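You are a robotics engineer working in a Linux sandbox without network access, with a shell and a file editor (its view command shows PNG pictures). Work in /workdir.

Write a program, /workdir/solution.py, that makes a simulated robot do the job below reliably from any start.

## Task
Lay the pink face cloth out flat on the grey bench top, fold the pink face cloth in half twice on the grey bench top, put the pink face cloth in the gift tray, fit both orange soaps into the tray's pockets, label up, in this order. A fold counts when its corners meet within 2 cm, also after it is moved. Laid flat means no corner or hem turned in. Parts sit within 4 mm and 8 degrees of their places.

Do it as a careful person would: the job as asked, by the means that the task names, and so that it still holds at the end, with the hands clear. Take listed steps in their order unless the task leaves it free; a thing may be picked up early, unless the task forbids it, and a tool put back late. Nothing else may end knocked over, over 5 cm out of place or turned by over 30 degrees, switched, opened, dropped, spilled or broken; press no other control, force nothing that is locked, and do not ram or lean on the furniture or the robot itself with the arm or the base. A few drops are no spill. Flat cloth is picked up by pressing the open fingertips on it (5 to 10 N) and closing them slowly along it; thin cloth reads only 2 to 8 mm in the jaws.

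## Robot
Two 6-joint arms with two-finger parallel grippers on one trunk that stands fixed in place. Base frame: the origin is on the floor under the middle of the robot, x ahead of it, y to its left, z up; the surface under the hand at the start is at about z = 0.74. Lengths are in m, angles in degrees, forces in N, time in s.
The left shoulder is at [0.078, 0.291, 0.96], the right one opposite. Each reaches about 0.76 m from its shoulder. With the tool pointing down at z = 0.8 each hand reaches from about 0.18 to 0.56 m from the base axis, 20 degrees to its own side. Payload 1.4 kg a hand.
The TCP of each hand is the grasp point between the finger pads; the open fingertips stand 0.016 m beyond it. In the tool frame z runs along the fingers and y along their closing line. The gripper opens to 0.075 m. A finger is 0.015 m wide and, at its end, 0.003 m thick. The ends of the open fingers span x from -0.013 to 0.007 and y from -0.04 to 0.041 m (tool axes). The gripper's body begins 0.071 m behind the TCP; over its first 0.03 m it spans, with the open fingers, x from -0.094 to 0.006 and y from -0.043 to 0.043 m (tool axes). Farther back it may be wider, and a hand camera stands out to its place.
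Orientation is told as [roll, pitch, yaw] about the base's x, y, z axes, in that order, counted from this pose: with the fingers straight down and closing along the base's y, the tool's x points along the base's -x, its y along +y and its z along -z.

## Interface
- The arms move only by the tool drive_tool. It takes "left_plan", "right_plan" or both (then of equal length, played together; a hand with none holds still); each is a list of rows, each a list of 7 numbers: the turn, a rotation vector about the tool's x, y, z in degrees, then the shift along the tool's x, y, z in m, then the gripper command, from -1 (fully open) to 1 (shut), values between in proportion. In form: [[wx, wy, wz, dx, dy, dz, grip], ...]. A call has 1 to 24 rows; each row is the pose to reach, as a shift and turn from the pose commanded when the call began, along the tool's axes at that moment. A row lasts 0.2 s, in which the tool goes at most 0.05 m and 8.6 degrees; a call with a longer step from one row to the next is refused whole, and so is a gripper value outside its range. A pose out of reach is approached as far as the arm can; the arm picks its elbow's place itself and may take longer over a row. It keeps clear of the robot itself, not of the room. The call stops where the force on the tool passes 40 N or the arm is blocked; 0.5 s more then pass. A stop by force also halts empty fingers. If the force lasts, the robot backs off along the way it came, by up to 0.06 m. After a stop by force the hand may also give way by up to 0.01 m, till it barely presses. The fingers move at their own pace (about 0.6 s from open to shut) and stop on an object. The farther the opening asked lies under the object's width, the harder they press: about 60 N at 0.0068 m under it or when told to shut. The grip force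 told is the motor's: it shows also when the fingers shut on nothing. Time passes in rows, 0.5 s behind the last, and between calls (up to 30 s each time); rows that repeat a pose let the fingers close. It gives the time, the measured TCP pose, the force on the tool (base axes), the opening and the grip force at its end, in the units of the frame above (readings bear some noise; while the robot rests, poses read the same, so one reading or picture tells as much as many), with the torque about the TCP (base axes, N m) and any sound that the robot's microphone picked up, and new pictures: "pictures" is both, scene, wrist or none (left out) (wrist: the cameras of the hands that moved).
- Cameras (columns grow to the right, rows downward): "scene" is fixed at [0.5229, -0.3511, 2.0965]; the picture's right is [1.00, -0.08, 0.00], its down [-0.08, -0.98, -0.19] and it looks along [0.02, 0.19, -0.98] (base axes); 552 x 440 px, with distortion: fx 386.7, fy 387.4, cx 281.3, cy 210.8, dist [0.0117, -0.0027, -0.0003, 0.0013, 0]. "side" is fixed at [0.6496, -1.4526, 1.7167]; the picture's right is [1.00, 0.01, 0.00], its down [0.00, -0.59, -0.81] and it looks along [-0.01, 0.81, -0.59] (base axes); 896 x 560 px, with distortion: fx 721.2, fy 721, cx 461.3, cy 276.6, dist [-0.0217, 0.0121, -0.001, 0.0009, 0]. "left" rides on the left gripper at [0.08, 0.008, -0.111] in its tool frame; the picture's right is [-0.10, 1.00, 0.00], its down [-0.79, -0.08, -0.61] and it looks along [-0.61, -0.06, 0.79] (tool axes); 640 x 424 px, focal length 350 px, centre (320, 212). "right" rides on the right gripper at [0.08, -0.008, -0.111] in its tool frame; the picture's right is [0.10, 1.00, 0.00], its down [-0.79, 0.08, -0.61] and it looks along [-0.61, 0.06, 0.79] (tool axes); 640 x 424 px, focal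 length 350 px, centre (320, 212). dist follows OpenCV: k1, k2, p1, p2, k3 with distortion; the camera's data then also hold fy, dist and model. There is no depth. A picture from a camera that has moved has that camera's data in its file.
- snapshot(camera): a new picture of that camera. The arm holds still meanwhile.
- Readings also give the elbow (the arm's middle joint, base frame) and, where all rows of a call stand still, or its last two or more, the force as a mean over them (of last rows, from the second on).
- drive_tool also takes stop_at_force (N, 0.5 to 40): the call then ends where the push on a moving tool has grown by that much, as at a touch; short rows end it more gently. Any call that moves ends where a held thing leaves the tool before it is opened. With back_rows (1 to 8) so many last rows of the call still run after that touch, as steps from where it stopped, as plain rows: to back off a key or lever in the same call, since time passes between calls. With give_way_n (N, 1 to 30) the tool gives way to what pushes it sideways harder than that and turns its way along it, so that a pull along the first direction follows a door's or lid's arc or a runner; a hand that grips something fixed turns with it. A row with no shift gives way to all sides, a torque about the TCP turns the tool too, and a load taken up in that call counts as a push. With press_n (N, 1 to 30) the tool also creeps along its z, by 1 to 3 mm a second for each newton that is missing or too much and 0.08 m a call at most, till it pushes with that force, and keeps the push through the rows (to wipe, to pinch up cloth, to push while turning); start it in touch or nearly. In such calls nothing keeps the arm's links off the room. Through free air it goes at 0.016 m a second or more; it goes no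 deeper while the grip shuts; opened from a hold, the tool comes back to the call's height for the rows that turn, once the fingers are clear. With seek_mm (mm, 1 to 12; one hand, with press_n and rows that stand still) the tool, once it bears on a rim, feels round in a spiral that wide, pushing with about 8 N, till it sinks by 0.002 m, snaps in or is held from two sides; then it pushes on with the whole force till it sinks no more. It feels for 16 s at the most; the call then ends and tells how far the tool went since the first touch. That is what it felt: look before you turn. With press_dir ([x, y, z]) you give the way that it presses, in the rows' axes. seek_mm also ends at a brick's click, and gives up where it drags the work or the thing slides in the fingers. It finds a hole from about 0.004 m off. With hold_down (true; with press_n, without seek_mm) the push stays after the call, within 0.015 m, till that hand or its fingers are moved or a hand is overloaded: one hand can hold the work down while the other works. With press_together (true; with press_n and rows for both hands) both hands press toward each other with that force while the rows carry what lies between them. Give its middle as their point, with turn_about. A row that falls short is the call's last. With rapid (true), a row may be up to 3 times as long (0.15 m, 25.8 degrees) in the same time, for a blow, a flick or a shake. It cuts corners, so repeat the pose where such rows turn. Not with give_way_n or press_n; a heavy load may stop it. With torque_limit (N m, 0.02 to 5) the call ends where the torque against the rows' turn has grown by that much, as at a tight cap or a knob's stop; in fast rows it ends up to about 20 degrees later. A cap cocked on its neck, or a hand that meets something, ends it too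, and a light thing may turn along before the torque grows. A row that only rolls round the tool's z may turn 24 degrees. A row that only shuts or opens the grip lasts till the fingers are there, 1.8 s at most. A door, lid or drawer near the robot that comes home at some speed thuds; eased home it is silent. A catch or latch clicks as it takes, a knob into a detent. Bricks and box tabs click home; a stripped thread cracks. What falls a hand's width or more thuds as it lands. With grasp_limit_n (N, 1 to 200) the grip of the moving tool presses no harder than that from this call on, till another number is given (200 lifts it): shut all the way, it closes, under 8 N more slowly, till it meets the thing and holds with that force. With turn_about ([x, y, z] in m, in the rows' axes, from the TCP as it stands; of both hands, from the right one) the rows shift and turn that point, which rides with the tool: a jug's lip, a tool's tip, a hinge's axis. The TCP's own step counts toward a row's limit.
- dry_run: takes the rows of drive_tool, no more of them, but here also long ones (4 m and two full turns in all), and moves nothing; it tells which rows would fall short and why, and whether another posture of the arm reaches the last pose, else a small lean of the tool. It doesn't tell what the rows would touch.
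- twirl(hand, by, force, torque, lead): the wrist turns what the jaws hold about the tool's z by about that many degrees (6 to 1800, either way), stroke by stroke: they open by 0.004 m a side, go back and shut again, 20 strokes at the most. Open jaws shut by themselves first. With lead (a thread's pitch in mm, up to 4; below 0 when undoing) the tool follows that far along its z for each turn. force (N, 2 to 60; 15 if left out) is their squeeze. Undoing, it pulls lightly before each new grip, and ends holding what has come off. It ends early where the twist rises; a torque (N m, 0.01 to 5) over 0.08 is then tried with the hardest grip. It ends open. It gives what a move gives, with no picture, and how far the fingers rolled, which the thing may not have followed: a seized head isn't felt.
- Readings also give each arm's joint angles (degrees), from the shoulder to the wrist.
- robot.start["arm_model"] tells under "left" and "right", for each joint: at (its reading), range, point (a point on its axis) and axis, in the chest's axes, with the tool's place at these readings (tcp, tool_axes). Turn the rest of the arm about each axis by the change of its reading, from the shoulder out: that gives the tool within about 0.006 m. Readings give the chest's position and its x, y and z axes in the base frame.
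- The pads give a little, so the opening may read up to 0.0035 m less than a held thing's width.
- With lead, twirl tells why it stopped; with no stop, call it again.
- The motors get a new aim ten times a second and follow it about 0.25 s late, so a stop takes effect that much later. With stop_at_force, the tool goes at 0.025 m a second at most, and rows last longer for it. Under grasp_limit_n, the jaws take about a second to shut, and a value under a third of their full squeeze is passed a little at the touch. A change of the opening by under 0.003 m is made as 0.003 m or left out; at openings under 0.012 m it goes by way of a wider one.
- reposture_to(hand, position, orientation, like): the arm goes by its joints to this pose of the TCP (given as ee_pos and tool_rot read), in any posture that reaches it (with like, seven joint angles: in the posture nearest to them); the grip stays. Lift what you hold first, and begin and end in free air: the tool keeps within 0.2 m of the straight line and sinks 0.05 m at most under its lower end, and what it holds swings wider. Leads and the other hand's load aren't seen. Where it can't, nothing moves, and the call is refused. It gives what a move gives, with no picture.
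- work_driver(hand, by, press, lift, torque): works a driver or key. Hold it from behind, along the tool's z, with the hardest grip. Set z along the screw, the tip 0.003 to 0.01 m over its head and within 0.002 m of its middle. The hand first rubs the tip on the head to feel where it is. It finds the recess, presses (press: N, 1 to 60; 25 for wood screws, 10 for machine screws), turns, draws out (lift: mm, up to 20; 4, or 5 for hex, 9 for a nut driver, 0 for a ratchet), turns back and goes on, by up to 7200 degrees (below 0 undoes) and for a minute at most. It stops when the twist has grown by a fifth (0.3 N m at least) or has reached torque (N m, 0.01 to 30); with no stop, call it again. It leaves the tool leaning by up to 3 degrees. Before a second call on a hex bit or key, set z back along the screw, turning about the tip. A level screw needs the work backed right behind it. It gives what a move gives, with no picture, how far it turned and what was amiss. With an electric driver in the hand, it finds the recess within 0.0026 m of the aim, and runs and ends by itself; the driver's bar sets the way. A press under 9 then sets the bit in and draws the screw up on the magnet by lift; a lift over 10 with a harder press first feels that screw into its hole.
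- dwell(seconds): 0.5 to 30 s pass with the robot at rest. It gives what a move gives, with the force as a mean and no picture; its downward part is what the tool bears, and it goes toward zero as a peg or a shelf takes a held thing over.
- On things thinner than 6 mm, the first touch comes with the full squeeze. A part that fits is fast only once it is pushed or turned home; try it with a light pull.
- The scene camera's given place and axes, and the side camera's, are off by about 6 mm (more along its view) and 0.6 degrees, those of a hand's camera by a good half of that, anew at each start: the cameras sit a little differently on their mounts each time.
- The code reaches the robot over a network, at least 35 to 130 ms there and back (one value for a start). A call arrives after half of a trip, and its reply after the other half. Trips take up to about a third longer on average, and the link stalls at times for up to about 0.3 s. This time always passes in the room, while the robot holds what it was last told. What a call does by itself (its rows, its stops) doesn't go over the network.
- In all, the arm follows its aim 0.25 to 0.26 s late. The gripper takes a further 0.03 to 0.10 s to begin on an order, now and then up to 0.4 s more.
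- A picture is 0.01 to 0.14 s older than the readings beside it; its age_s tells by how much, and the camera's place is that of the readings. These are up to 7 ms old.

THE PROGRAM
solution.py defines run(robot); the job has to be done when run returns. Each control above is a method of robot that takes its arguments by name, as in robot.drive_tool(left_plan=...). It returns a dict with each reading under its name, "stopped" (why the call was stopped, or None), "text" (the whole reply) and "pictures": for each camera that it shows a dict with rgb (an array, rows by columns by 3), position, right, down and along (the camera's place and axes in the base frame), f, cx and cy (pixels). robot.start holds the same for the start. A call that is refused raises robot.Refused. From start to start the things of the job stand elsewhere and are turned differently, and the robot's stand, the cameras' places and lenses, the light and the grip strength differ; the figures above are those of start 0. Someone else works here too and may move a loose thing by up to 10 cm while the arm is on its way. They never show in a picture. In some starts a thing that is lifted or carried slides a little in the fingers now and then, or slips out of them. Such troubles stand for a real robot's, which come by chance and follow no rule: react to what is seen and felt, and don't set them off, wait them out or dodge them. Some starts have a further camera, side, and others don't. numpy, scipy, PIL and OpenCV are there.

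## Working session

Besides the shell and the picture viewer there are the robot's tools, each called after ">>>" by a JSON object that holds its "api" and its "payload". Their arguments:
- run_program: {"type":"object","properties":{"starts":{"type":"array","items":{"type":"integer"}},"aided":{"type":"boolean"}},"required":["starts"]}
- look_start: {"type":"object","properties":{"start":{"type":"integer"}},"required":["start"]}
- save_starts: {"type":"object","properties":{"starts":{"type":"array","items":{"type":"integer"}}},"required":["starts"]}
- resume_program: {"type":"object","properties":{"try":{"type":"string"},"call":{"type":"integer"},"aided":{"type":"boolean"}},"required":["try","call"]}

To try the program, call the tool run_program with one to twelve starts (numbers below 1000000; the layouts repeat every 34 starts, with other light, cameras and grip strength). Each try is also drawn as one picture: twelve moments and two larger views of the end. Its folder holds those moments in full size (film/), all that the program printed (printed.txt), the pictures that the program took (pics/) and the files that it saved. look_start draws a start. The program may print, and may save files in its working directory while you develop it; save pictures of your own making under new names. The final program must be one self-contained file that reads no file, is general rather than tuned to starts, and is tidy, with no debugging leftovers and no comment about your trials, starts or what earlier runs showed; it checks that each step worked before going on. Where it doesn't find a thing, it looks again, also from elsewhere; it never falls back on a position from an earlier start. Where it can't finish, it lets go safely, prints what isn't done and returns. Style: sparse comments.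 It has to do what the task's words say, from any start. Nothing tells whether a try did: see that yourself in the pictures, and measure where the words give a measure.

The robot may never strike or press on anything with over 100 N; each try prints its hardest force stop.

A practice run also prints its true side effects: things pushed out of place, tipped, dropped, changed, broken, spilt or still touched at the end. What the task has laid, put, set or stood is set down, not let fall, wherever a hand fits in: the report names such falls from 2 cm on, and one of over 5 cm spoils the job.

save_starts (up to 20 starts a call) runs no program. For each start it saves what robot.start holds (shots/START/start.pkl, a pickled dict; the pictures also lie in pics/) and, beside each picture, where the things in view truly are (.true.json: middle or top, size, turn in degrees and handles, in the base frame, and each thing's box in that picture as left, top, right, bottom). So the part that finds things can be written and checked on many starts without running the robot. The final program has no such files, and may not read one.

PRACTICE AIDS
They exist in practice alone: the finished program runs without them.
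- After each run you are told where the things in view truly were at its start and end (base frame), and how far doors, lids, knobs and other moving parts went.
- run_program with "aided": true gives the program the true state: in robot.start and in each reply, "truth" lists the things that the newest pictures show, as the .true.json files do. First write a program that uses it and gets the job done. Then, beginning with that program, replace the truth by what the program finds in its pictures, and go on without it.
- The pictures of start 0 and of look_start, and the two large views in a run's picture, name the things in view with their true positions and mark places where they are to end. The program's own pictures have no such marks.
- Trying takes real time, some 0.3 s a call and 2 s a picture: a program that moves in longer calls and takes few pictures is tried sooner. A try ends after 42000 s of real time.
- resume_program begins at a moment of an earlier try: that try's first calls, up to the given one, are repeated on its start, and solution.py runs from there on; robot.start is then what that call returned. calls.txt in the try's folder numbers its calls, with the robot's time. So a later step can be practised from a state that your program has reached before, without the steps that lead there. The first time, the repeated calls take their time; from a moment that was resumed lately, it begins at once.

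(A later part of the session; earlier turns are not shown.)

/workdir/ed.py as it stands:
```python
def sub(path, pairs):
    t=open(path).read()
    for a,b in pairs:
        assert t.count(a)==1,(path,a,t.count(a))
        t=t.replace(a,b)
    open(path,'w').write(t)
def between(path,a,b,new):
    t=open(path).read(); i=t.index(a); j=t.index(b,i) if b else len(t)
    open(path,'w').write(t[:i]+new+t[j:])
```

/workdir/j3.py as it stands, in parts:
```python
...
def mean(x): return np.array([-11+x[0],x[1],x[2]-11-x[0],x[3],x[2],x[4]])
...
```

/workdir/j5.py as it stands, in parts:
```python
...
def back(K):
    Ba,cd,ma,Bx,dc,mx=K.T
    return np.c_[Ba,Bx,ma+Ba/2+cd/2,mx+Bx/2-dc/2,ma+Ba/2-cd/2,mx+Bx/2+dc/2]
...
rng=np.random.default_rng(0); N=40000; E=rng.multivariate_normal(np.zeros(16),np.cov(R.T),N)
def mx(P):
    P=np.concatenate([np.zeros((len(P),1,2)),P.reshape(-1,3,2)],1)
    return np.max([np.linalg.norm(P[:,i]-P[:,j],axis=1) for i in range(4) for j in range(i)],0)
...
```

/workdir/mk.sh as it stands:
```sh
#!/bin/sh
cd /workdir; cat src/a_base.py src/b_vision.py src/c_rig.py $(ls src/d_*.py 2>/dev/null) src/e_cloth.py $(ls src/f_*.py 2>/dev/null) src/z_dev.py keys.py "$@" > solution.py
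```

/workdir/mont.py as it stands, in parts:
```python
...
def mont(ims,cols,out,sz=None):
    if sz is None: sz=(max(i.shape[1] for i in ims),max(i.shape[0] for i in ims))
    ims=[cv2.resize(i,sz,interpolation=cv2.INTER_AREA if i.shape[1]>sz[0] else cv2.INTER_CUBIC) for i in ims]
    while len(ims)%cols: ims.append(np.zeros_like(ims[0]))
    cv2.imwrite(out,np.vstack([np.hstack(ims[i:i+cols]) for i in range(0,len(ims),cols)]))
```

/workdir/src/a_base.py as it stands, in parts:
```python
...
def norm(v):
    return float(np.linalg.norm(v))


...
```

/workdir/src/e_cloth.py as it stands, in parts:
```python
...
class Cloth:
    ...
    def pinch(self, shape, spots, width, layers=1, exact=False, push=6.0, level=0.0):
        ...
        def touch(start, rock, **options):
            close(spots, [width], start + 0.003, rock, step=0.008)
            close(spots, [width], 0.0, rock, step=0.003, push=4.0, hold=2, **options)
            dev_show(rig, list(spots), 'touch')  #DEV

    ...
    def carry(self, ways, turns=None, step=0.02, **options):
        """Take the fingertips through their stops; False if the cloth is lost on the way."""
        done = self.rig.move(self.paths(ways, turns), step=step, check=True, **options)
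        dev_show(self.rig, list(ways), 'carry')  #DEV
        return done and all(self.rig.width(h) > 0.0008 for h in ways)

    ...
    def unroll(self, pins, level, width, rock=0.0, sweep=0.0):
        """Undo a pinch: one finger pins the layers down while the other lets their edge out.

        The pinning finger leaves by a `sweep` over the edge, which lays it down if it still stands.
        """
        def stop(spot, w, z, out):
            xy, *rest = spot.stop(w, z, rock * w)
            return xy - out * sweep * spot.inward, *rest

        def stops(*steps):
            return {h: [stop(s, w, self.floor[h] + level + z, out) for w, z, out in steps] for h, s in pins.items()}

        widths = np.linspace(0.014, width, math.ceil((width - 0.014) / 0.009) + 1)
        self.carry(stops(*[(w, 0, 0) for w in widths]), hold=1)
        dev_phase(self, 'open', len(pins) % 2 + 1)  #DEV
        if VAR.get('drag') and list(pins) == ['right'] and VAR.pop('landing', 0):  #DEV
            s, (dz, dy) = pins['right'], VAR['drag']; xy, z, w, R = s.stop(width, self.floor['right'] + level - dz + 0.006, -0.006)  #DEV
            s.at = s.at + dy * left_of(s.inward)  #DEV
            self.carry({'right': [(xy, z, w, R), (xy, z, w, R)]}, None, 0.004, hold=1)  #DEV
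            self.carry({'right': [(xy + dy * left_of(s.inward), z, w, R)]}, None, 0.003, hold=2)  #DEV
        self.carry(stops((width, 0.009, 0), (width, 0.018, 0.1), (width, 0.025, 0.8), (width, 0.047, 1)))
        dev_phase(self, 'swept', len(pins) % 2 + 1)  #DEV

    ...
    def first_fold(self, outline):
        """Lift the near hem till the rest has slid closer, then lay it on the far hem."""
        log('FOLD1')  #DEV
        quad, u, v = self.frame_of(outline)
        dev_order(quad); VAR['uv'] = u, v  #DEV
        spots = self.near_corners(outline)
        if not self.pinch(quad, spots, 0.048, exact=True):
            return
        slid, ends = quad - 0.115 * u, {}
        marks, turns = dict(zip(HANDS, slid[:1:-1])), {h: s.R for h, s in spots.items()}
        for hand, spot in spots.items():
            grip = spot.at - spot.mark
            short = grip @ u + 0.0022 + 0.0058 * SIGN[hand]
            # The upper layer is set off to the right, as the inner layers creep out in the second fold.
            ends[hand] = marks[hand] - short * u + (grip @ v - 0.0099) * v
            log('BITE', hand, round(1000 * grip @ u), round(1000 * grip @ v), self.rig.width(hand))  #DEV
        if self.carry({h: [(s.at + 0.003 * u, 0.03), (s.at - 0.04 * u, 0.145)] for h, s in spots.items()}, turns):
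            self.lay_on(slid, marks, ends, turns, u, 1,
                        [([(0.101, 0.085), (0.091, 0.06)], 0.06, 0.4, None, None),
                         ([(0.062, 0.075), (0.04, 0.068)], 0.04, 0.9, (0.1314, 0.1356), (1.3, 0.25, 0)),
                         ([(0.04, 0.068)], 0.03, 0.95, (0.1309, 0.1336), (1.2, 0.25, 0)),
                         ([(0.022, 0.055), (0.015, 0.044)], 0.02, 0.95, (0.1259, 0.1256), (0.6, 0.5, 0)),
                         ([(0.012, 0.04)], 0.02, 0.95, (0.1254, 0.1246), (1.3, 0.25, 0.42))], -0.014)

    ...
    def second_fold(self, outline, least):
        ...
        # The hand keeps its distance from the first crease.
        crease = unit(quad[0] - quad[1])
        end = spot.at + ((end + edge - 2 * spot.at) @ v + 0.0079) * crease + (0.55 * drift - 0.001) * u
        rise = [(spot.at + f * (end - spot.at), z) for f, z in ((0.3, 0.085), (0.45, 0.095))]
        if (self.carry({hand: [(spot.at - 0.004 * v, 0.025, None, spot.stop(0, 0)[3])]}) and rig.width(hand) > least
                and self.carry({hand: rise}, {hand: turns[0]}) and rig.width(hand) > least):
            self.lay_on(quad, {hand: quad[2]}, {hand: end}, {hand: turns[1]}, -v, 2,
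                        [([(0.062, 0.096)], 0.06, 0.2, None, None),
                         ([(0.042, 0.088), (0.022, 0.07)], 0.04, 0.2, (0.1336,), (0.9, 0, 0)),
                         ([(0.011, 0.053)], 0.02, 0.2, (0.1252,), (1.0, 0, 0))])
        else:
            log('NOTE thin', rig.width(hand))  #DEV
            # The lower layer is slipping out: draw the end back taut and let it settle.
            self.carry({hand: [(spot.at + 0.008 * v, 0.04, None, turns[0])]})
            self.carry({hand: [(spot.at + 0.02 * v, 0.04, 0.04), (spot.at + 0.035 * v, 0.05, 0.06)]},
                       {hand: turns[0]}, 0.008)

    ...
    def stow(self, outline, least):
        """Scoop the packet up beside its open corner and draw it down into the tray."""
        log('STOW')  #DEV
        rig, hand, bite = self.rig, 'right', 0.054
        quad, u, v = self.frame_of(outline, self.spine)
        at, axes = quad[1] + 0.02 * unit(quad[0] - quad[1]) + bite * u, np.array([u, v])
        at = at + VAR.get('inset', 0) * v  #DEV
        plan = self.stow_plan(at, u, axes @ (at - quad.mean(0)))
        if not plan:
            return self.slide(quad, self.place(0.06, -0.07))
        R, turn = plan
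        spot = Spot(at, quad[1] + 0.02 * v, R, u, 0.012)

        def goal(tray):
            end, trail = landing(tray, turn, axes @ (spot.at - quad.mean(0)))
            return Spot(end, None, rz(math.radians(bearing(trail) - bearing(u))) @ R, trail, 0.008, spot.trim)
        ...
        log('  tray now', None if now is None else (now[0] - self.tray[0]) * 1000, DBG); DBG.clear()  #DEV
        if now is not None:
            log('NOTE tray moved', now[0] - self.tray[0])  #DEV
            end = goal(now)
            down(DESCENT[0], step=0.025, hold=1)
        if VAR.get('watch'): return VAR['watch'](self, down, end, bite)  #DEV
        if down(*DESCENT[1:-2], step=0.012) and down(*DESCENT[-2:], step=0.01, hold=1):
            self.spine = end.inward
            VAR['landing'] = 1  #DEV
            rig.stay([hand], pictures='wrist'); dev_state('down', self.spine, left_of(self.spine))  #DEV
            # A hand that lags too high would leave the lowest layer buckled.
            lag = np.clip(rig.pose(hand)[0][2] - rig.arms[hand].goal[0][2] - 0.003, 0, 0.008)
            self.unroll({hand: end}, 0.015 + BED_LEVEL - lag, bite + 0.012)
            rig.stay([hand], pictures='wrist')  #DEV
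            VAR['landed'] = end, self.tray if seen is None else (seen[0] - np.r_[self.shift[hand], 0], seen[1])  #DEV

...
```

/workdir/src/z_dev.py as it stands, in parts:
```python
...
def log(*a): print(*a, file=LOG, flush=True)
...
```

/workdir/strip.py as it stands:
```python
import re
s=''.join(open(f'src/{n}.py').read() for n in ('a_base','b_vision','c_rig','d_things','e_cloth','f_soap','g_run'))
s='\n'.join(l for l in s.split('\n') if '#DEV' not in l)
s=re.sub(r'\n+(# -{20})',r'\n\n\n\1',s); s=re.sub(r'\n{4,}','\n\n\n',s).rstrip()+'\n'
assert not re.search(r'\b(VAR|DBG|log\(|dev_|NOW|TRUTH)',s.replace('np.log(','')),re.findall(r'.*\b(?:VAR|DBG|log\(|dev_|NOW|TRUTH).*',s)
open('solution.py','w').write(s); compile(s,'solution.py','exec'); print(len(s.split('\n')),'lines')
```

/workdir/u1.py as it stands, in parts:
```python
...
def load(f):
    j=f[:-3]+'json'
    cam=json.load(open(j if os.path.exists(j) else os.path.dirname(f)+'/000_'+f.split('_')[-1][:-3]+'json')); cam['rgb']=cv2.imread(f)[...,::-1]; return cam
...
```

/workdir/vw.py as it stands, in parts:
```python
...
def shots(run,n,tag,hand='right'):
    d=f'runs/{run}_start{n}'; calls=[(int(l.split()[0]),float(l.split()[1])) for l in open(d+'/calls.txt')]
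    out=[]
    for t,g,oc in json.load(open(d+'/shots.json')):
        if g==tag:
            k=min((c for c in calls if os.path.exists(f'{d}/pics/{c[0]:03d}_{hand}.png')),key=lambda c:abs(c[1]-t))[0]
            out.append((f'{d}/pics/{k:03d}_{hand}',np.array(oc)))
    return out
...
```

```bash
cd /workdir; python3 q.py 089 | cut -c1-150; for s in 1192 1194 1196 1198 1200 1201 1203 1204 1206 1210 1213 1217; do echo "$s $(grep -h VARIANT runs/089_start$s/log.txt) $(grep -h ^END runs/089_start$s/log.txt | cut -c1-100)"; done; python3 j5.py 089 088 087 085 086 084 082; grep -B7 -A4 "passed its" runs/089_start1200/log.txt | cut -c1-200
```

```text
089_1192 f1   7 -12  13 -18 |f2 -11  -7 -12  -9  -1   6 m18 |d  -3   9  -4  13  -5   7 M17 |held -10  -5 -15  -4 -21   8 w10.1 ez5 ar0.267 1:again W:n
089_1194 f1  11  -5  11 -17 |f2  -7 -11  -7  -3   8  -2 m17 |d   5  -3   0  -2   2  -8 M18 |held -11 -10 -14  -2 -16   1 w11.5 ez8 ar0.246 W:no label 
089_1196 f1  -4 -15   1 -12 |f2 -12   6 -12  11   3   5 m16 |d   2  -2   1  -3   4  -9 M22 |held  10  -6   5   0   5  -3 w10.9 ez10 ar0.274 -:level ri
089_1198 f1   5 -10   8 -16 |f2 -11  -5 -11  -4   4  -4 m15 |d   2   2   5  -2   7  -9 M23 |held  -7  -5 -13  -3 -17  -4 w11.3 ez3 ar0.264 W:no label 
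089_1200 f1   9  -5   9 -15 |f2  -5 -10  -6  -5   6  -1 m15 |d  -3  -1  -5   1  -2  -5 M15 |held  -8 -10 -13  -5 -23  -1 w11.0 ez8 ar0.256 1:stopped i
089_1201 f1   0  -9   1 -11 |f2  -9   2  -8   1   6  -2 m16 |d  -3  -1  -9   1  -7  -2 M17 |held  -5   1 -13   1 -16  -2 w10.8 ez4 ar0.249 W:no label 
089_1203 f1   4 -12   4 -12 |f2 -11  -4 -14   7   0  14 m21 |d   4  -1   3   0   7  -5 M20 |held  -6   0  -9   5 -15  13 w11.2 ez4 ar0.270 W:no label 
089_1204 f1   4 -10   9 -14 |f2  -8  -2  -9   5   4  11 m18 |d  -2  -1   0  -3   2 -10 M17 |held  -6  -1 -11   5 -11   8 w10.8 ez4 ar0.261 W:again W:n
089_1206 f1  -1 -10   6  -9 |f2 -10   3 -11  12   1  13 m16 |d   0  -4  -3  -6   1 -14 M17 |held   2  -1   1   7  -2  11 w11.3 ez4 ar0.265 W:no label 
089_1210 f1   1 -11   8 -13 |f2 -11  -1  -9   0   3  -1 m14 |d   1   2   0   1   4  -8 M20 |held  -7   0 -16   3 -14  -2 w10.5 ez6 ar0.253 W:no label 
089_1213 f1  -3 -17  14 -18 |f2 -16   3  -8  -7  -8   6 m16 |d   2   3   1  -1   4  -7 M16 |held  -4   3 -25  -4 -19   4 w10.8 ez8 ar0.258 -:level rig
089_1217 f1   1 -15   8 -14 |f2 -13   0 -12   0   1   4 m15 |d   2  -2   1  -2   5  -8 M17 |held   5  -4   1  -3  -1   2 w10.5 ez7 ar0.264 W:no label 
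f1   [2.8, -10.9, 7.7, -14.1] [4.5, 3.5, 4.0, 2.7]
f2   [-10.3, -2.2, -9.9, 0.7, 2.2, 4.1] [2.7, 5.1, 2.3, 6.5, 4.0, 6.0]
d    [0.6, 0.1, -0.8, -0.2, 1.8, -6.5] [2.7, 3.4, 3.6, 4.5, 4.3, 5.0]
fin  [-9.8, -2.1, -10.8, 0.4, 4.1, -2.4] [3.1, 5.6, 3.3, 5.1, 5.1, 7.2]
bed  [-74.2, 72.6, -84.8, 60.8] [7.7, 5.6, 9.1, 7.9]
fin CD [-14.8   2.8] [4.1 6.1] CB [-1.   2.5] [3.5 6.4] ok 10 of 12
1192 VARIANT 0 2 END 477.2 true [1.3 0.6 0. ] 0 0 true [-0.3 -0.1  0. ] 0 0 tray [0.54, -0.198] 169.0
1194 VARIANT 1 3 END 630.3 true [0.6 0.2 0. ] 0 0 true [0.5 0.9 0. ] 1 0 tray [0.444, -0.239] -79.0
1196 VARIANT 2 2 END 549.1 true [0.7 0.9 0. ] 0 0 true [1.7 0.5 0. ] -0 0 tray [0.459, -0.257] -167.0
1198 VARIANT 0 3 END 527.5 true [-1.5  0.4  0. ] 0 0 true [-0.3  0.7  0. ] 0 0 tray [0.452, -0.331] 159.0
1200 VARIANT 1 3 END 486.5 true [0.8 0.5 0. ] 0 0 true [0.9 0.9 0. ] -0 0 tray [0.533, -0.203] -140.0
1201 VARIANT 2 2 END 525.9 true [-0.5  0.5  0. ] -1 0 true [-1.1 -0.6  0. ] 0 0 tray [0.495, -0.324] -78.0
1203 VARIANT 0 2 END 562.2 true [ 0.4 -0.7  0. ] -1 0 true [ 0.3 -0.1  0. ] 0 0 tray [0.527, -0.176] -79.0
1204 VARIANT 1 1 END 526.8 true [1.9 1.  0. ] 0 0 true [ 0.9 -0.4  0. ] 1 0 tray [0.578, -0.39] 135.0
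1206 VARIANT 2 2 END 539.5 true [-0.6  0.3  0. ] -1 0 true [-0.9 -1.4  0. ] -1 0 tray [0.502, -0.452] -158.0
1210 VARIANT 0 2 END 511.9 true [ 1.2 -1.   0. ] 0 0 true [0.8 0.  0. ] 0 0 tray [0.473, -0.296] -90.0
1213 VARIANT 1 2 END 558.8 true [-0.2 -0.3  0. ] 0 0 true [0.9 0.1 0. ] 0 0 tray [0.523, -0.387] -137.0
1217 VARIANT 2 2 END 531.1 true [-1.  -1.4  0. ] 0 0 true [ 0.9 -0.7  0. ] 0 0 tray [0.458, -0.272] -113.0
        BAal CDal midal BAx DCx midx
f2  [-10.3 -12.2   1.3  -2.2   3.4   3.5] [3.4 3.1 2.8 4.8 5.5 4.4]
d   [ 0.6 -2.7  0.2  0.1 -6.2 -3.4] [3.8 2.2 3.  2.7 2.2 2.5]
f1  [  2.8 -10.9   7.7 -14.1] [4.2 3.9 4.9 3.3]
fin [ -9.8 -14.8   1.5  -2.1  -2.8   0. ] [3.9 3.6 3.9 5.4 5.2 4.6] 12 81
0 shift BAal midal BAx DCx midx [-2.  -1.7 -0.4  1.9 -1.5] 75 69 [59, 92, 80]
0.4 shift BAal midal BAx DCx midx [-0.9 -1.5 -1.4 -0.5 -1.4] 65 63 [75, 93, 77]
1 shift BAal midal BAx DCx midx [ 0.1 -1.2 -2.  -2.2 -1.5] 57 53 [85, 93, 71]
  carry   t=77 r p=[0.342 0.046 0.763] e=[ 1.1 -2.1  3. ] rot=[  0. -12. 100.] F=[ 7.  6. -1.] w=0.0031 ff=6.1
LOOK t=85/134 area=1.00 angles=[97, 96, 98, 102] open=1.0 top=0.749 oc=[[0.577, 0.318, 0.743], [0.314, 0.291, 0.748], [0.338, 0.032, 0.748], [0.599, 0.05, 0.743]]
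FOLD1
  sight left [ 0. -6.] [7. 1.] 0.98
  sight right [-3.  6.] [5. 5.] 0.97
  sight left [0. 0.] [ 7. -5.] 0.98
  sight right [0. 2.] [ 2. 11.] 0.97
  | ['stopped in row 3 (left hand): the force on the tool passed its limit at 40 N (the readings are from after the stop); the commanded pose is now the measured one']
  touch   t=97 l p=[0.326 0.268 0.761] e=[0. 0. 0.] rot=[ 11. -14. -87.] F=[-1.  0.  3.] w=0.0475 ff=0.1
  touch   t=97 r p=[0.336 0.051 0.764] e=[0. 0. 0.] rot=[-11. -23.  99.] F=[0. 1. 2.] w=0.0484 ff=0.3
  level left 0.6 -1.0
  level right 6.4 2.9
```

```bash
cd /workdir; python3 - <<'E'
from ed import *
between('src/e_cloth.py',"        if VAR.get('drag')","        self.carry(stops((width, 0.009, 0)","")
sub('src/e_cloth.py',[("            VAR['landing'] = 1  #DEV\n",""),("        at = at + VAR.get('inset', 0) * v  #DEV\n",""),
("(0.1252,), (1.0, 0, 0)","(0.124,), (1.0, 0, 0)"),("(0.1336,)","(0.133,)"),("(grip @ v - 0.0099)","(grip @ v - 0.0103)"),
("rock, step=0.003, push=4.0, hold=2","rock, step=0.002, push=4.0, hold=2")])
E
for f in d_things e_cloth f_soap; do cp src/$f.py v/${f}_089.py; done; python3 strip.py; cp solution.py v/final_089.py; cat mm.py; cat runs/089_start1196/shots.json | head -c 600; grep -n "right\|scene" runs/089_start1196/calls.txt | sed -n 1,5p;  cat runs/089_start1196/pics/$(ls runs/089_start1196/pics | grep json | tail -1)
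```

```text
1957 lines
import cv2,sys
from mont import mont
ims=[]
for a in sys.argv[2:]:
    run,*ns=a.split(',')
    for n in ns:
        import glob
        f=glob.glob(f'runs/{run}/pics/{n}*.png')[0]; im=cv2.imread(f)
        if 'scene' in f:
            import numpy as np
            h=cv2.cvtColor(im,cv2.COLOR_BGR2LAB)[...,1].astype(int); h=cv2.blur(h.astype(np.float32),(15,15)); y,x=np.unravel_index(h.argmax(),h.shape)
            im=cv2.resize(cv2.getRectSubPix(im,(150,100),(float(x),float(y))),(640,424),interpolation=cv2.INTER_CUBIC)
        elif 'side' not in f: im=im[::-1,::-1].copy()
        cv2.putText(im,run[4:]+' '+n,(3,24),0,0.8,(0,0,255),2); ims.append(im)
mont(ims,int(sys.argv[1]),'v/m0.png',(400,265))
[[124.1, "prepat1", [[0.472, 0.018, 0.743], [0.468, 0.003, 0.754], [0.432, 0.259, 0.758], [0.432, 0.271, 0.743]]], [135.4, "patted1", [[0.471, 0.017, 0.743], [0.468, 0.002, 0.752], [0.435, 0.26, 0.754], [0.433, 0.272, 0.743]]], [141.9, "fold1", [[0.471, 0.017, 0.743], [0.468, 0.002, 0.752], [0.435, 0.26, 0.754], [0.433, 0.272, 0.743]]], [187.2, "prepat2", [[0.468, 0.017, 0.743], [0.464, 0.004, 0.75], [0.458, 0.005, 0.763], [0.462, 0.019, 0.764]]], [198.6, "patted2", [[0.469, 0.017, 0.743], [0.465, 0.004, 0.75], [0.46, 0.004, 0.761], [0.464, 0.019, 0.764]]], [204.4, "fold2", [[0.469, 0.017, 0.7{"position": [0.2939, -0.2542, 0.9432], "right": [-0.2994, 0.9537, 0.0283], "down": [0.8388, 0.249, 0.4841], "along": [0.4547, 0.1687, -0.8745], "f": 349.6, "cx": 320.0, "cy": 212.0, "age_s": 0.044}
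```

```bash
cd /workdir; cat mont.py; cat runs/089_start1196/calls.txt | sed -n 195,215p; python3 - <<'E'
import json
print([ (s[0],s[1]) for s in json.load(open('runs/089_start1196/shots.json'))])
E
ls runs/089_start1196/pics | grep png | tr '\n' ' '
```

```text
import cv2,numpy as np,sys
def mont(ims,cols,out,sz=None):
    if sz is None: sz=(max(i.shape[1] for i in ims),max(i.shape[0] for i in ims))
    ims=[cv2.resize(i,sz,interpolation=cv2.INTER_AREA if i.shape[1]>sz[0] else cv2.INTER_CUBIC) for i in ims]
    while len(ims)%cols: ims.append(np.zeros_like(ims[0]))
    cv2.imwrite(out,np.vstack([np.hstack(ims[i:i+cols]) for i in range(0,len(ims),cols)]))
195 252.6 s dry_run
196 255.6 s drive_tool
197 255.7 s snapshot
198 257.3 s dry_run
199 260.1 s drive_tool
200 261.8 s drive_tool
201 262.8 s drive_tool
202 263.8 s drive_tool
203 264.7 s drive_tool
204 265.5 s drive_tool
205 267.4 s drive_tool
206 268.2 s drive_tool
207 271.2 s drive_tool
208 272.8 s drive_tool
209 273.1 s dry_run
210 276.1 s drive_tool
211 279.3 s drive_tool
212 280.5 s drive_tool
213 281.7 s drive_tool
214 281.7 s dry_run
215 287.2 s drive_tool
[(124.1, 'prepat1'), (135.4, 'patted1'), (141.9, 'fold1'), (187.2, 'prepat2'), (198.6, 'patted2'), (204.4, 'fold2'), (234.1, 'held'), (246.8, 'down'), (255.6, 'stow')]
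000_left.png 000_right.png 000_scene.png 000_side.png 003_scene.png 005_left.png 009_left.png 022_scene.png 026_left.png 026_right.png 032_left.png 032_right.png 037_left.png 037_right.png 043_left.png 043_right.png 065_scene.png 067_left.png 067_right.png 073_left.png 073_right.png 079_left.png 079_right.png 086_left.png 086_right.png 090_left.png 090_right.png 093_left.png 093_right.png 099_left.png 099_right.png 105_left.png 105_right.png 115_left.png 115_right.png 120_left.png 120_right.png 125_scene.png 127_left.png 130_left.png 133_left.png 137_left.png 139_left.png 143_left.png 148_left.png 157_left.png 160_left.png 165_left.png 174_left.png 180_left.png 184_scene.png 186_right.png 188_right.png 194_right.png 199_right.png 203_right.png 206_right.png 211_scene.png 216_right.png 221_right.png 226_scene.png 228_right.png 233_right.png 235_right.png 238_right.png 250_left.png 252_left.png 255_left.png 257_left.png 265_left.png 270_left.png 274_left.png 277_left.png 279_left.png 287_left.png 291_left.png 296_scene.png 299_right.png 302_right.png 306_right.png 309_right.png 319_left.png 323_left.png 326_left.png 330_left.png 332_left.png 340_left.png 342_left.png 344_left.png 347_left.png 349_left.png 357_left.png 361_left.png 366_scene.png 370_right.png 372_right.png 376_right.png 378_right.png 382_right.png 384_right.png 389_right.png 390_right.png 392_right.png 398_scene.png 400_right.png 403_right.png 406_right.png 408_right.png 410_right.png 413_right.png 418_right.png 420_right.png 422_right.png 
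```

```bash
cd /workdir; cat > g1.py <<'E'
import glob,json,sys,cv2,numpy as np,re,os
from mont import mont
def pics(run,tag):
    """pictures up to the LOOK that precedes the state tag"""
    t=open(f'runs/{run}/log.txt').read(); n=t[:t.rindex('ST '+tag+' ')].count('\nLOOK')+t.startswith('LOOK')
    fs=sorted(glob.glob(f'runs/{run}/pics/*.png'))[4:]; fs=[f for f in fs if not f.split('/')[-1].startswith('000')]
    extra=t[:t.rindex('ST '+tag+' ')].count('tray now')
    sc=[i for i,f in enumerate(fs) if 'scene' in f]
    return fs,sc[n+extra-1]
def proj(f,P):
    j=json.load(open(f[:-3]+'json')); d=np.array(P)-j['position']; z=d@j['along']
    return np.c_[j['cx']+j['f']*(d@j['right'])/z,j['cy']+j['f']*(d@j['down'])/z]
if __name__=='__main__':
    ims=[]; tag,back=sys.argv[1],int(sys.argv[2])
    for run in sys.argv[3:]:
        fs,i=pics(run,tag); f=fs[i-back]; S=[s for s in json.load(open(f'runs/{run}/shots.json')) if s[1]==tag][-1]
        uv=proj(f,S[2]); im=cv2.imread(f); c=uv.mean(0); k=2
        crop=cv2.resize(cv2.getRectSubPix(im,(240,180),tuple(map(float,c))),None,fx=k,fy=k,interpolation=cv2.INTER_CUBIC)
        for n,p in zip('ABCD',(uv-c)*k+[240,180]): cv2.circle(crop,tuple(map(int,p)),2,(255,0,0),-1); cv2.putText(crop,n,(int(p[0])+3,int(p[1])),0,0.4,(255,0,0))
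        cv2.putText(crop,run[4:]+' '+os.path.basename(f),(3,14),0,0.5,(0,0,255)); ims.append(crop)
    mont(ims,3,'v/m0.png')
E
python3 g1.py stow 1 089_start1192 089_start1194 089_start1196 089_start1198 089_start1200 089_start1201 089_start1203 089_start1204 089_start1206
```

```text
(no output)
```

View /workdir/v/m0.png

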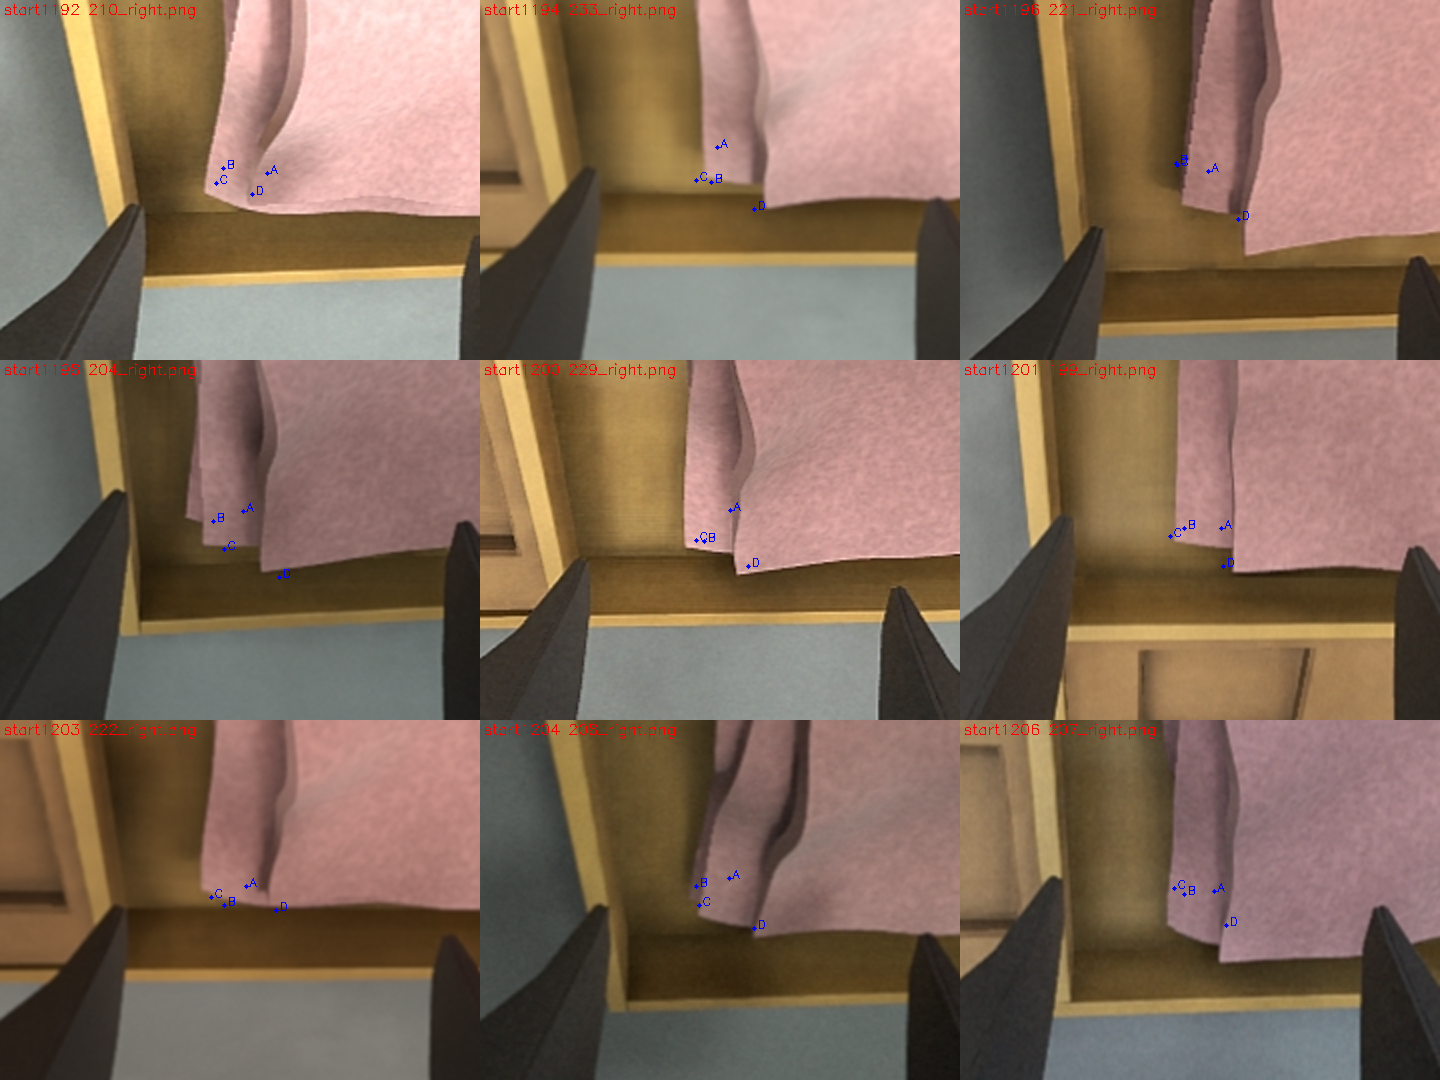

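```bash
cd /workdir; cat > j7.py <<'E'
exec(open('j5.py').read().split("def parts")[0])
m=mu.copy(); m[0]-=0.4; m[1]+=0.4; m[2]-=1.2; X=m+E; F=back(X[:,:6]+X[:,6:12]); P=np.concatenate([np.zeros((N,1,2)),F.reshape(-1,3,2)],1)
for i in range(4):
    for j in range(i): print('ABCD'[j]+'ABCD'[i],(np.linalg.norm(P[:,i]-P[:,j],axis=1)>20.2).mean().round(3),end=' ')
g=mx(F); f2=mx(back(X[:,:6])); print('\nall',(g>20.2).mean(),[ (g>t).mean().round(3) for t in (21,22,23,25)],'from mean',np.percentile(np.linalg.norm(P-P.mean(1,keepdims=True),axis=2).max(1),[50,90,99]))
for sd in (1,2,3):
    out=np.c_[P[:,1:3,0].min(1),P[:,2,1]]+rng.normal(0,sd,(N,2)); d=np.linalg.norm(out-P[:,3],axis=1)
    print(sd,[(t,(d>t).mean().round(2),(g[d<t]>20.2).mean().round(3)) for t in (16,17,18,19,20,21)])
E
python3 j7.py 089 088 087 085 086 084 082 | tail -5
```

```text
AB 0.014 AC 0.045 BC 0.003 AD 0.013 BD 0.105 CD 0.121 
all 0.2294 [np.float64(0.173), np.float64(0.119), np.float64(0.079), np.float64(0.033)] from mean [ 9.8 13.2 16.9]
1 [(16, np.float64(0.5), np.float64(0.069)), (17, np.float64(0.41), np.float64(0.069)), (18, np.float64(0.32), np.float64(0.072)), (19, np.float64(0.25), np.float64(0.078)), (20, np.float64(0.18), np.float64(0.095)), (21, np.float64(0.13), np.float64(0.121))]
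2 [(16, np.float64(0.51), np.float64(0.072)), (17, np.float64(0.42), np.float64(0.075)), (18, np.float64(0.34), np.float64(0.08)), (19, np.float64(0.27), np.float64(0.091)), (20, np.float64(0.2), np.float64(0.107)), (21, np.float64(0.15), np.float64(0.128))]
3 [(16, np.float64(0.53), np.float64(0.083)), (17, np.float64(0.45), np.float64(0.087)), (18, np.float64(0.37), np.float64(0.095)), (19, np.float64(0.3), np.float64(0.106)), (20, np.float64(0.24), np.float64(0.119)), (21, np.float64(0.18), np.float64(0.134))]
```

```bash
cd /workdir; cat src/b_vision.py; python3 g1.py fold2 -3 089_start1192 089_start1194 089_start1196 089_start1198 089_start1200 089_start1201 089_start1203 089_start1204 089_start1206
```

```text
# ---------------------------------------------------------------- pictures

# Corners of a finger in the tool frame, y counted outward from its pad.
FINGER = np.array([[0.008, 0, 0.016], [0.008, 0.003, 0.016], [-0.013, 0, 0.016], [-0.013, 0.003, 0.016],
                   [0.007, 0.025, -0.05], [0.007, -0.001, -0.05], [-0.05, -0.001, -0.05],
                   [-0.04, 0.028, -0.05], [0.007, 0.025, -0.075]])
HOUSING = np.array([[x, y, z] for x in (0.006, -0.09) for y in (-0.046, 0.046) for z in (-0.056, -0.1)])


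class View:
    """A picture with its camera, and its colours as measured against the grey bench."""

    def __init__(self, picture):
        self.rgb = np.asarray(picture['rgb'], np.float32)
        self.at = np.array(picture['position'], float)
        u, _, vt = np.linalg.svd([picture['right'], picture['down'], picture['along']])
        self.axes = u @ vt
        self.K = np.array([[picture['f'], 0, picture['cx']],
                           [0, picture.get('fy') or picture['f'], picture['cy']], [0, 0, 1.0]])
        self.dist = np.array(np.zeros(5) if picture.get('dist') is None else picture['dist'], float)
        self.seen = np.ones(self.rgb.shape[:2], np.uint8)
        self.grey = None

    def pixels(self, points):
        c = (np.asarray(points, float) - self.at) @ self.axes.T
        depth = np.maximum(c[..., 2], 1e-3)
        x, y = c[..., 0] / depth, c[..., 1] / depth
        k1, k2, p1, p2, k3 = self.dist
        r2 = np.minimum(x * x + y * y, 2.0)
        g = 1 + r2 * (k1 + r2 * (k2 + r2 * k3))
        x, y = x * g + 2 * p1 * x * y + p2 * (r2 + 2 * x * x), y * g + p1 * (r2 + 2 * y * y) + 2 * p2 * x * y
        return np.stack([self.K[0, 0] * x + self.K[0, 2], self.K[1, 1] * y + self.K[1, 2]], -1)

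    def hide(self, points):
        hull = cv2.convexHull(self.pixels(points).astype(np.int32))
        cv2.fillConvexPoly(self.seen, hull, 0)
        cv2.polylines(self.seen, [hull], True, 0, 4)

    def hide_gripper(self, p, R, width):
        for part in [HOUSING] + [(FINGER + [0, width / 2, 0]) * [1, s, 1] for s in (1, -1)]:
            self.hide(p + part @ R.T)

    def hide_pink(self):
        r, g, b = cv2.split(cv2.blur(self.rgb, (5, 5)) / self.grey)
        pink = (r > 1.1 * g) & (g - b < 0.03 * g + 0.4 * (r - g))
        pink = cv2.morphologyEx(pink.astype(np.uint8), cv2.MORPH_OPEN, np.ones((7, 7), np.uint8))
        self.seen[cv2.dilate(pink, np.ones((9, 9), np.uint8)) > 0] = 0

    def mount_error(self, p, R, width):
        """How far the camera sits from its given place, in tool axes, going by the fingertips."""
        ends = p + np.array([[0.007, s * (width / 2 + 0.0016), TIP] for s in (1, -1)]) @ R.T
        grey = cv2.GaussianBlur(self.rgb.mean(2), (0, 0), 0.8)
        found = []
        for u, v in self.pixels(ends).astype(int):
            window = grey[v - 30:v + 40, u - 32:u + 33]
            dark, bright = np.percentile(window, (4, 60))
            labels = cv2.connectedComponents((window < (dark + bright) / 2).astype(np.uint8))[1]
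            rows, columns = np.nonzero(labels == np.bincount(labels[-1], minlength=2)[1:].argmax() + 1)
            if bright < 1.6 * dark or not len(rows) or rows.min() < 3:
                return None
            end = columns[rows < rows.min() + 3]
            if np.ptp(end) > 14:
                return None
            found.append([u - 32 + end.mean(), v - 30 + rows.min() - 0.5])
        fit = least_squares(lambda d: (self.pixels(ends - R @ d) - found).ravel(), np.zeros(3), x_scale=0.001)
        return fit.x if abs(fit.fun).max() < 4 and norm(fit.x) < 0.015 else None

    def balance(self, region, cast=0.25):
        """Take the least reddish of the common tones as the bench's grey; returns the camera's colour cast so far."""
        rgb = cv2.blur(self.rgb, (5, 5))
        px = rgb[(region > 0) & (rgb.max(2) < 250) & (rgb.min(2) > 45)][::3]
        red, blue = np.log(px[:, [0, 2]] / px[:, 1:2]).T
        if len(px) > 2000:
            cast = np.clip(np.percentile(red, 15), -0.25, cast)
        plain = (abs(red - cast) < 0.145) & (abs(blue + 0.05 + 0.5 * cast) < 0.18)
        self.grey = np.median(px[plain], 0) if plain.sum() > 200 else np.full(3, 160.0)
        return cast


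class Patch:
    """A view redrawn from straight above on a level plane; columns run along x, rows along y."""

    def __init__(self, view, low, high, res, z=BENCH + 0.003):
        self.low, self.res = np.array(low, float), res
        xs, ys = np.meshgrid(np.arange(low[0], high[0], res), np.arange(low[1], high[1], res))
        uv = view.pixels(np.stack([xs, ys, np.full_like(xs, z)], -1)).astype(np.float32)
        rgb = cv2.remap(view.rgb, uv, None, cv2.INTER_LINEAR, borderMode=cv2.BORDER_REPLICATE)
        self.seen = cv2.remap(view.seen, uv, None, cv2.INTER_NEAREST) > 0
        self.xy = np.stack([xs, ys], -1)
        rgb = cv2.GaussianBlur(rgb, (0, 0), 0.8)
        self.glare = rgb[..., 0] > 249
        rgb = rgb * (view.grey[1] / view.grey)
        self.light = rgb[..., 1] / view.grey[1]
        self.red = (rgb[..., 0] - rgb[..., 1]) / (rgb[..., 1] + 12)
        self.yellow = (rgb[..., 1] - rgb[..., 2]) / (rgb[..., 1] + 12)
        self.rgb = rgb  #DEV

    def place(self, px):
        return self.low + np.asarray(px, float) * self.res

    def pink(self):
        level = np.where(self.yellow < 0.03 + 0.4 * self.red, self.red, 0).astype(np.float32)
        size = int(0.03 / self.res) | 1
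        smooth = cv2.blur(level, (size // 5 | 1, size // 5 | 1))
        peak = cv2.dilate(smooth, np.ones((size, size), np.uint8))
        # The cloth is the first thing to be overexposed, and then loses its colour.
        mask = (level > np.clip(0.5 * peak, 0.06, 0.17)) | (self.glare & (self.yellow < 0.09))
        mask &= self.seen & (self.light > 0.2)
        return cv2.morphologyEx(mask.astype(np.uint8), cv2.MORPH_OPEN, np.ones((3, 3), np.uint8))

    def wood(self):
        return ramp(self.yellow, 0.08, 0.18) * ramp(self.red, -0.08, -0.02) * self.seen

    def mean_over(self, level, yaw, *boxes):
        """At each place, the mean level in boxes (x, y, half length, half width) turned by yaw."""
        half = int(max(math.hypot(abs(x) + a, abs(y) + b) for x, y, a, b in boxes) / self.res) + 2
        xy = np.stack(np.meshgrid(*[np.arange(-half, half + 1) * self.res] * 2), -1)
        u, v = xy @ heading(yaw), xy @ heading(yaw + 90)
        kernel = sum(np.clip(0.5 + np.minimum(a - abs(u - x), b - abs(v - y)) / self.res, 0, 1)
                     for x, y, a, b in boxes)
        return cv2.filter2D(level.astype(np.float32), -1, kernel / kernel.sum(), borderType=cv2.BORDER_CONSTANT)


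def ramp(level, start, end):
    return np.clip((level - start) / (end - start), 0, 1)


def fit_line(points):
    middle = points.mean(0)
    return middle, np.linalg.svd(points - middle, full_matrices=False)[2][0]


def crossing(a, b):
    return a[0] + a[1] * np.linalg.solve(np.c_[a[1], -b[1]], b[0] - a[0])[0]


class Corner:
    def __init__(self, index, xy, inward, angle):
        self.index, self.xy, self.inward, self.angle = index, xy, inward, angle


class Outline:
    """The cloth's silhouette: points 2 mm apart, anticlockwise, and its corners."""

    STEP = 0.002

    def __init__(self, points):
        if cv2.contourArea(points.astype(np.float32), True) < 0:
            points = points[::-1]
        points = sum(np.roll(points, k, 0) for k in range(-2, 3)) / 5
        ring = np.vstack([points, points[:1]])
        run = np.r_[0, np.cumsum(np.linalg.norm(np.diff(ring, axis=0), axis=1))]
        at = np.arange(0, run[-1], self.STEP)
        self.points = np.c_[np.interp(at, run, ring[:, 0]), np.interp(at, run, ring[:, 1])]
        m = cv2.moments((self.points * 1000).astype(np.float32))
        self.area = m['m00'] / 1e6
        self.centre = np.array([m['m10'], m['m01']]) / m['m00'] / 1000
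        self.corners = self.find_corners()

    def stretch(self, a, b):
        return self.points[np.arange(a, b + 1) % len(self.points)]

    def find_corners(self):
        pts = self.points
        ahead = np.roll(pts, -14, 0) - np.roll(pts, -3, 0)
        behind = np.roll(pts, 3, 0) - np.roll(pts, 14, 0)
        bend = wrap(np.degrees(np.arctan2(ahead[:, 1], ahead[:, 0]) - np.arctan2(behind[:, 1], behind[:, 0])))
        bend = sum(np.roll(bend, k) for k in range(-3, 4)) / 7
        peak = np.max([np.roll(bend, k) for k in range(-12, 13)], 0)
        corners = []
        for i in np.flatnonzero((bend >= peak) & (bend > 38)):
            inward = unit(unit(ahead[i]) - unit(behind[i]))
            near = self.stretch(i - 6, i + 6)
            k = int(np.argmin(near @ inward))
            corners.append(Corner(i + k - 6, near[k], inward, 180 - bend[i]))
        return corners

    def between(self, a, b):
        return self.stretch(a.index, a.index + (b.index - a.index) % len(self.points))

    def bulge(self, a, b):
        """How far the outline strays from the straight line from corner a on to corner b."""
        return float(abs((self.between(a, b) - a.xy) @ left_of(unit(b.xy - a.xy))).max())

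    def quad(self):
        """The four crossings of the sides of the enclosing rectangle, each side fitted by itself."""
        box = cv2.boxPoints(cv2.minAreaRect((self.points * 1000).astype(np.float32))) / 1000
        if cv2.contourArea(box.astype(np.float32), True) < 0:
            box = box[::-1]
        ends = [int(np.argmin(np.linalg.norm(self.points - c, axis=1))) for c in box]
        lines = []
        for a, b in zip(ends, ends[1:] + ends[:1]):
            side = self.stretch(a, a + (b - a) % len(self.points))
            lines.append(fit_line(side[len(side) // 10:len(side) - len(side) // 10]))
        return np.array([crossing(lines[i - 1], lines[i]) for i in range(4)])

    def is_like(self, other):
        return np.linalg.norm(self.points[::5, None] - other.points, axis=2).min(1).mean() < 0.005

    def is_flat(self):
        if self.area < 0.955 * CLOTH ** 2:
            return False
        quad = self.quad()
        sides = np.linalg.norm(quad - np.roll(quad, 1, 0), axis=1)
        cut = max(np.linalg.norm(self.points - c, axis=1).min() for c in quad)
        return sides.min() > 0.955 * CLOTH and cut < 0.011

    def is_folded(self, length, width):
        """Whether it is about a rectangle of these shares of the cloth's side."""
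        if not -0.04 < self.area / CLOTH ** 2 - length * width < 0.075:
            return False
        quad = self.quad()
        sides = np.sort(np.linalg.norm(quad - np.roll(quad, 1, 0), axis=1))
        return abs(sides - 0.01 - CLOTH * np.repeat([width, length], 2)).max() < 0.035


def find_cloth(view):
    patch = Patch(view, (0.05, -0.85), (1.0, 0.95), 0.0015)
    mask = cv2.morphologyEx(patch.pink(), cv2.MORPH_CLOSE, np.ones((3, 3), np.uint8))
    contours = cv2.findContours(mask, cv2.RETR_EXTERNAL, cv2.CHAIN_APPROX_NONE)[0]
    best, most = None, 0.03
    for contour in contours:
        if 0.006 < cv2.contourArea(contour) * patch.res ** 2 < 1.4 * CLOTH ** 2:
            inside = cv2.drawContours(np.zeros_like(mask), [contour], 0, 1, -1) > 0
            pinkness = np.percentile(patch.red[inside] - patch.yellow[inside], 80)
            if pinkness > most:
                best, most = contour, pinkness
    return None if best is None else Outline(patch.place(best[:, 0]))


def match_outline(view, points, xy, radius, search, z):
    """Where a hand camera sees the stretch of the outline round xy: the shift, or None."""
    res, half = 0.001, 1.5 * radius + search
    patch = Patch(view, xy - half, xy + half, res, BENCH + z)
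    sample = np.where(patch.seen, 2.0 * patch.pink() - 1, 0)
    pad = int(search / res)
    drawn = np.zeros(np.add(sample.shape, 2 * pad), np.uint8)
    cv2.fillPoly(drawn, [np.round(((points - patch.low) / res + pad) * 8).astype(np.int32)], 1, shift=3)
    drawn = 2 * drawn.astype(np.float32) - 1
    shifts = (pad - np.stack(np.meshgrid(np.arange(2 * pad + 1), np.arange(2 * pad + 1)), -1)) * res
    shift = np.zeros(2)
    for spread in (max(radius, 0.8 * search), radius, radius):
        weight = np.exp(-((patch.xy - xy - shift) ** 2).sum(-1) / (2 * spread ** 2)) * patch.seen
        if (weight * (sample > 0)).sum() < 0.03 * weight.sum():
            return None
        score = cv2.matchTemplate(drawn, (sample * weight / weight.sum()).astype(np.float32), cv2.TM_CCORR)
        best = np.unravel_index(np.argmax(score - 0.015 * (shifts ** 2).sum(-1) / search ** 2), score.shape)
        shift = shifts[best]
    DBG['match'] = round(float(score[best]), 2)  #DEV
    return shift if score[best] > 0.7 and abs(shift).max() < search else None


def span_of(view, xy, way, out, heights):
    """The length of a fold's lower part from its free end to its crease, along the side near xy; or None."""
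    span = 0.0
    for ahead, z in zip((way, -way), heights):
        patch = Patch(view, xy - 0.17, xy + 0.17, 0.0008, BENCH + z)
        mask = cv2.morphologyEx(patch.pink(), cv2.MORPH_CLOSE, np.ones((5, 5), np.uint8))
        contours = cv2.findContours(mask, cv2.RETR_EXTERNAL, cv2.CHAIN_APPROX_NONE)[0]
        if not contours:
            return None
        x, y = np.array([ahead, out]) @ (patch.place(max(contours, key=cv2.contourArea)[:, 0]) - xy).T
        end = abs(y - 0.015) < 0.05
        end &= x > x[end].max(initial=0) - 0.02
        depth = y[end].max(initial=0) - y
        lane = end & (depth > 0.025) & (depth < 0.06)
        if not lane.any():
            return None
        span += np.median(x[lane])
    return span
```

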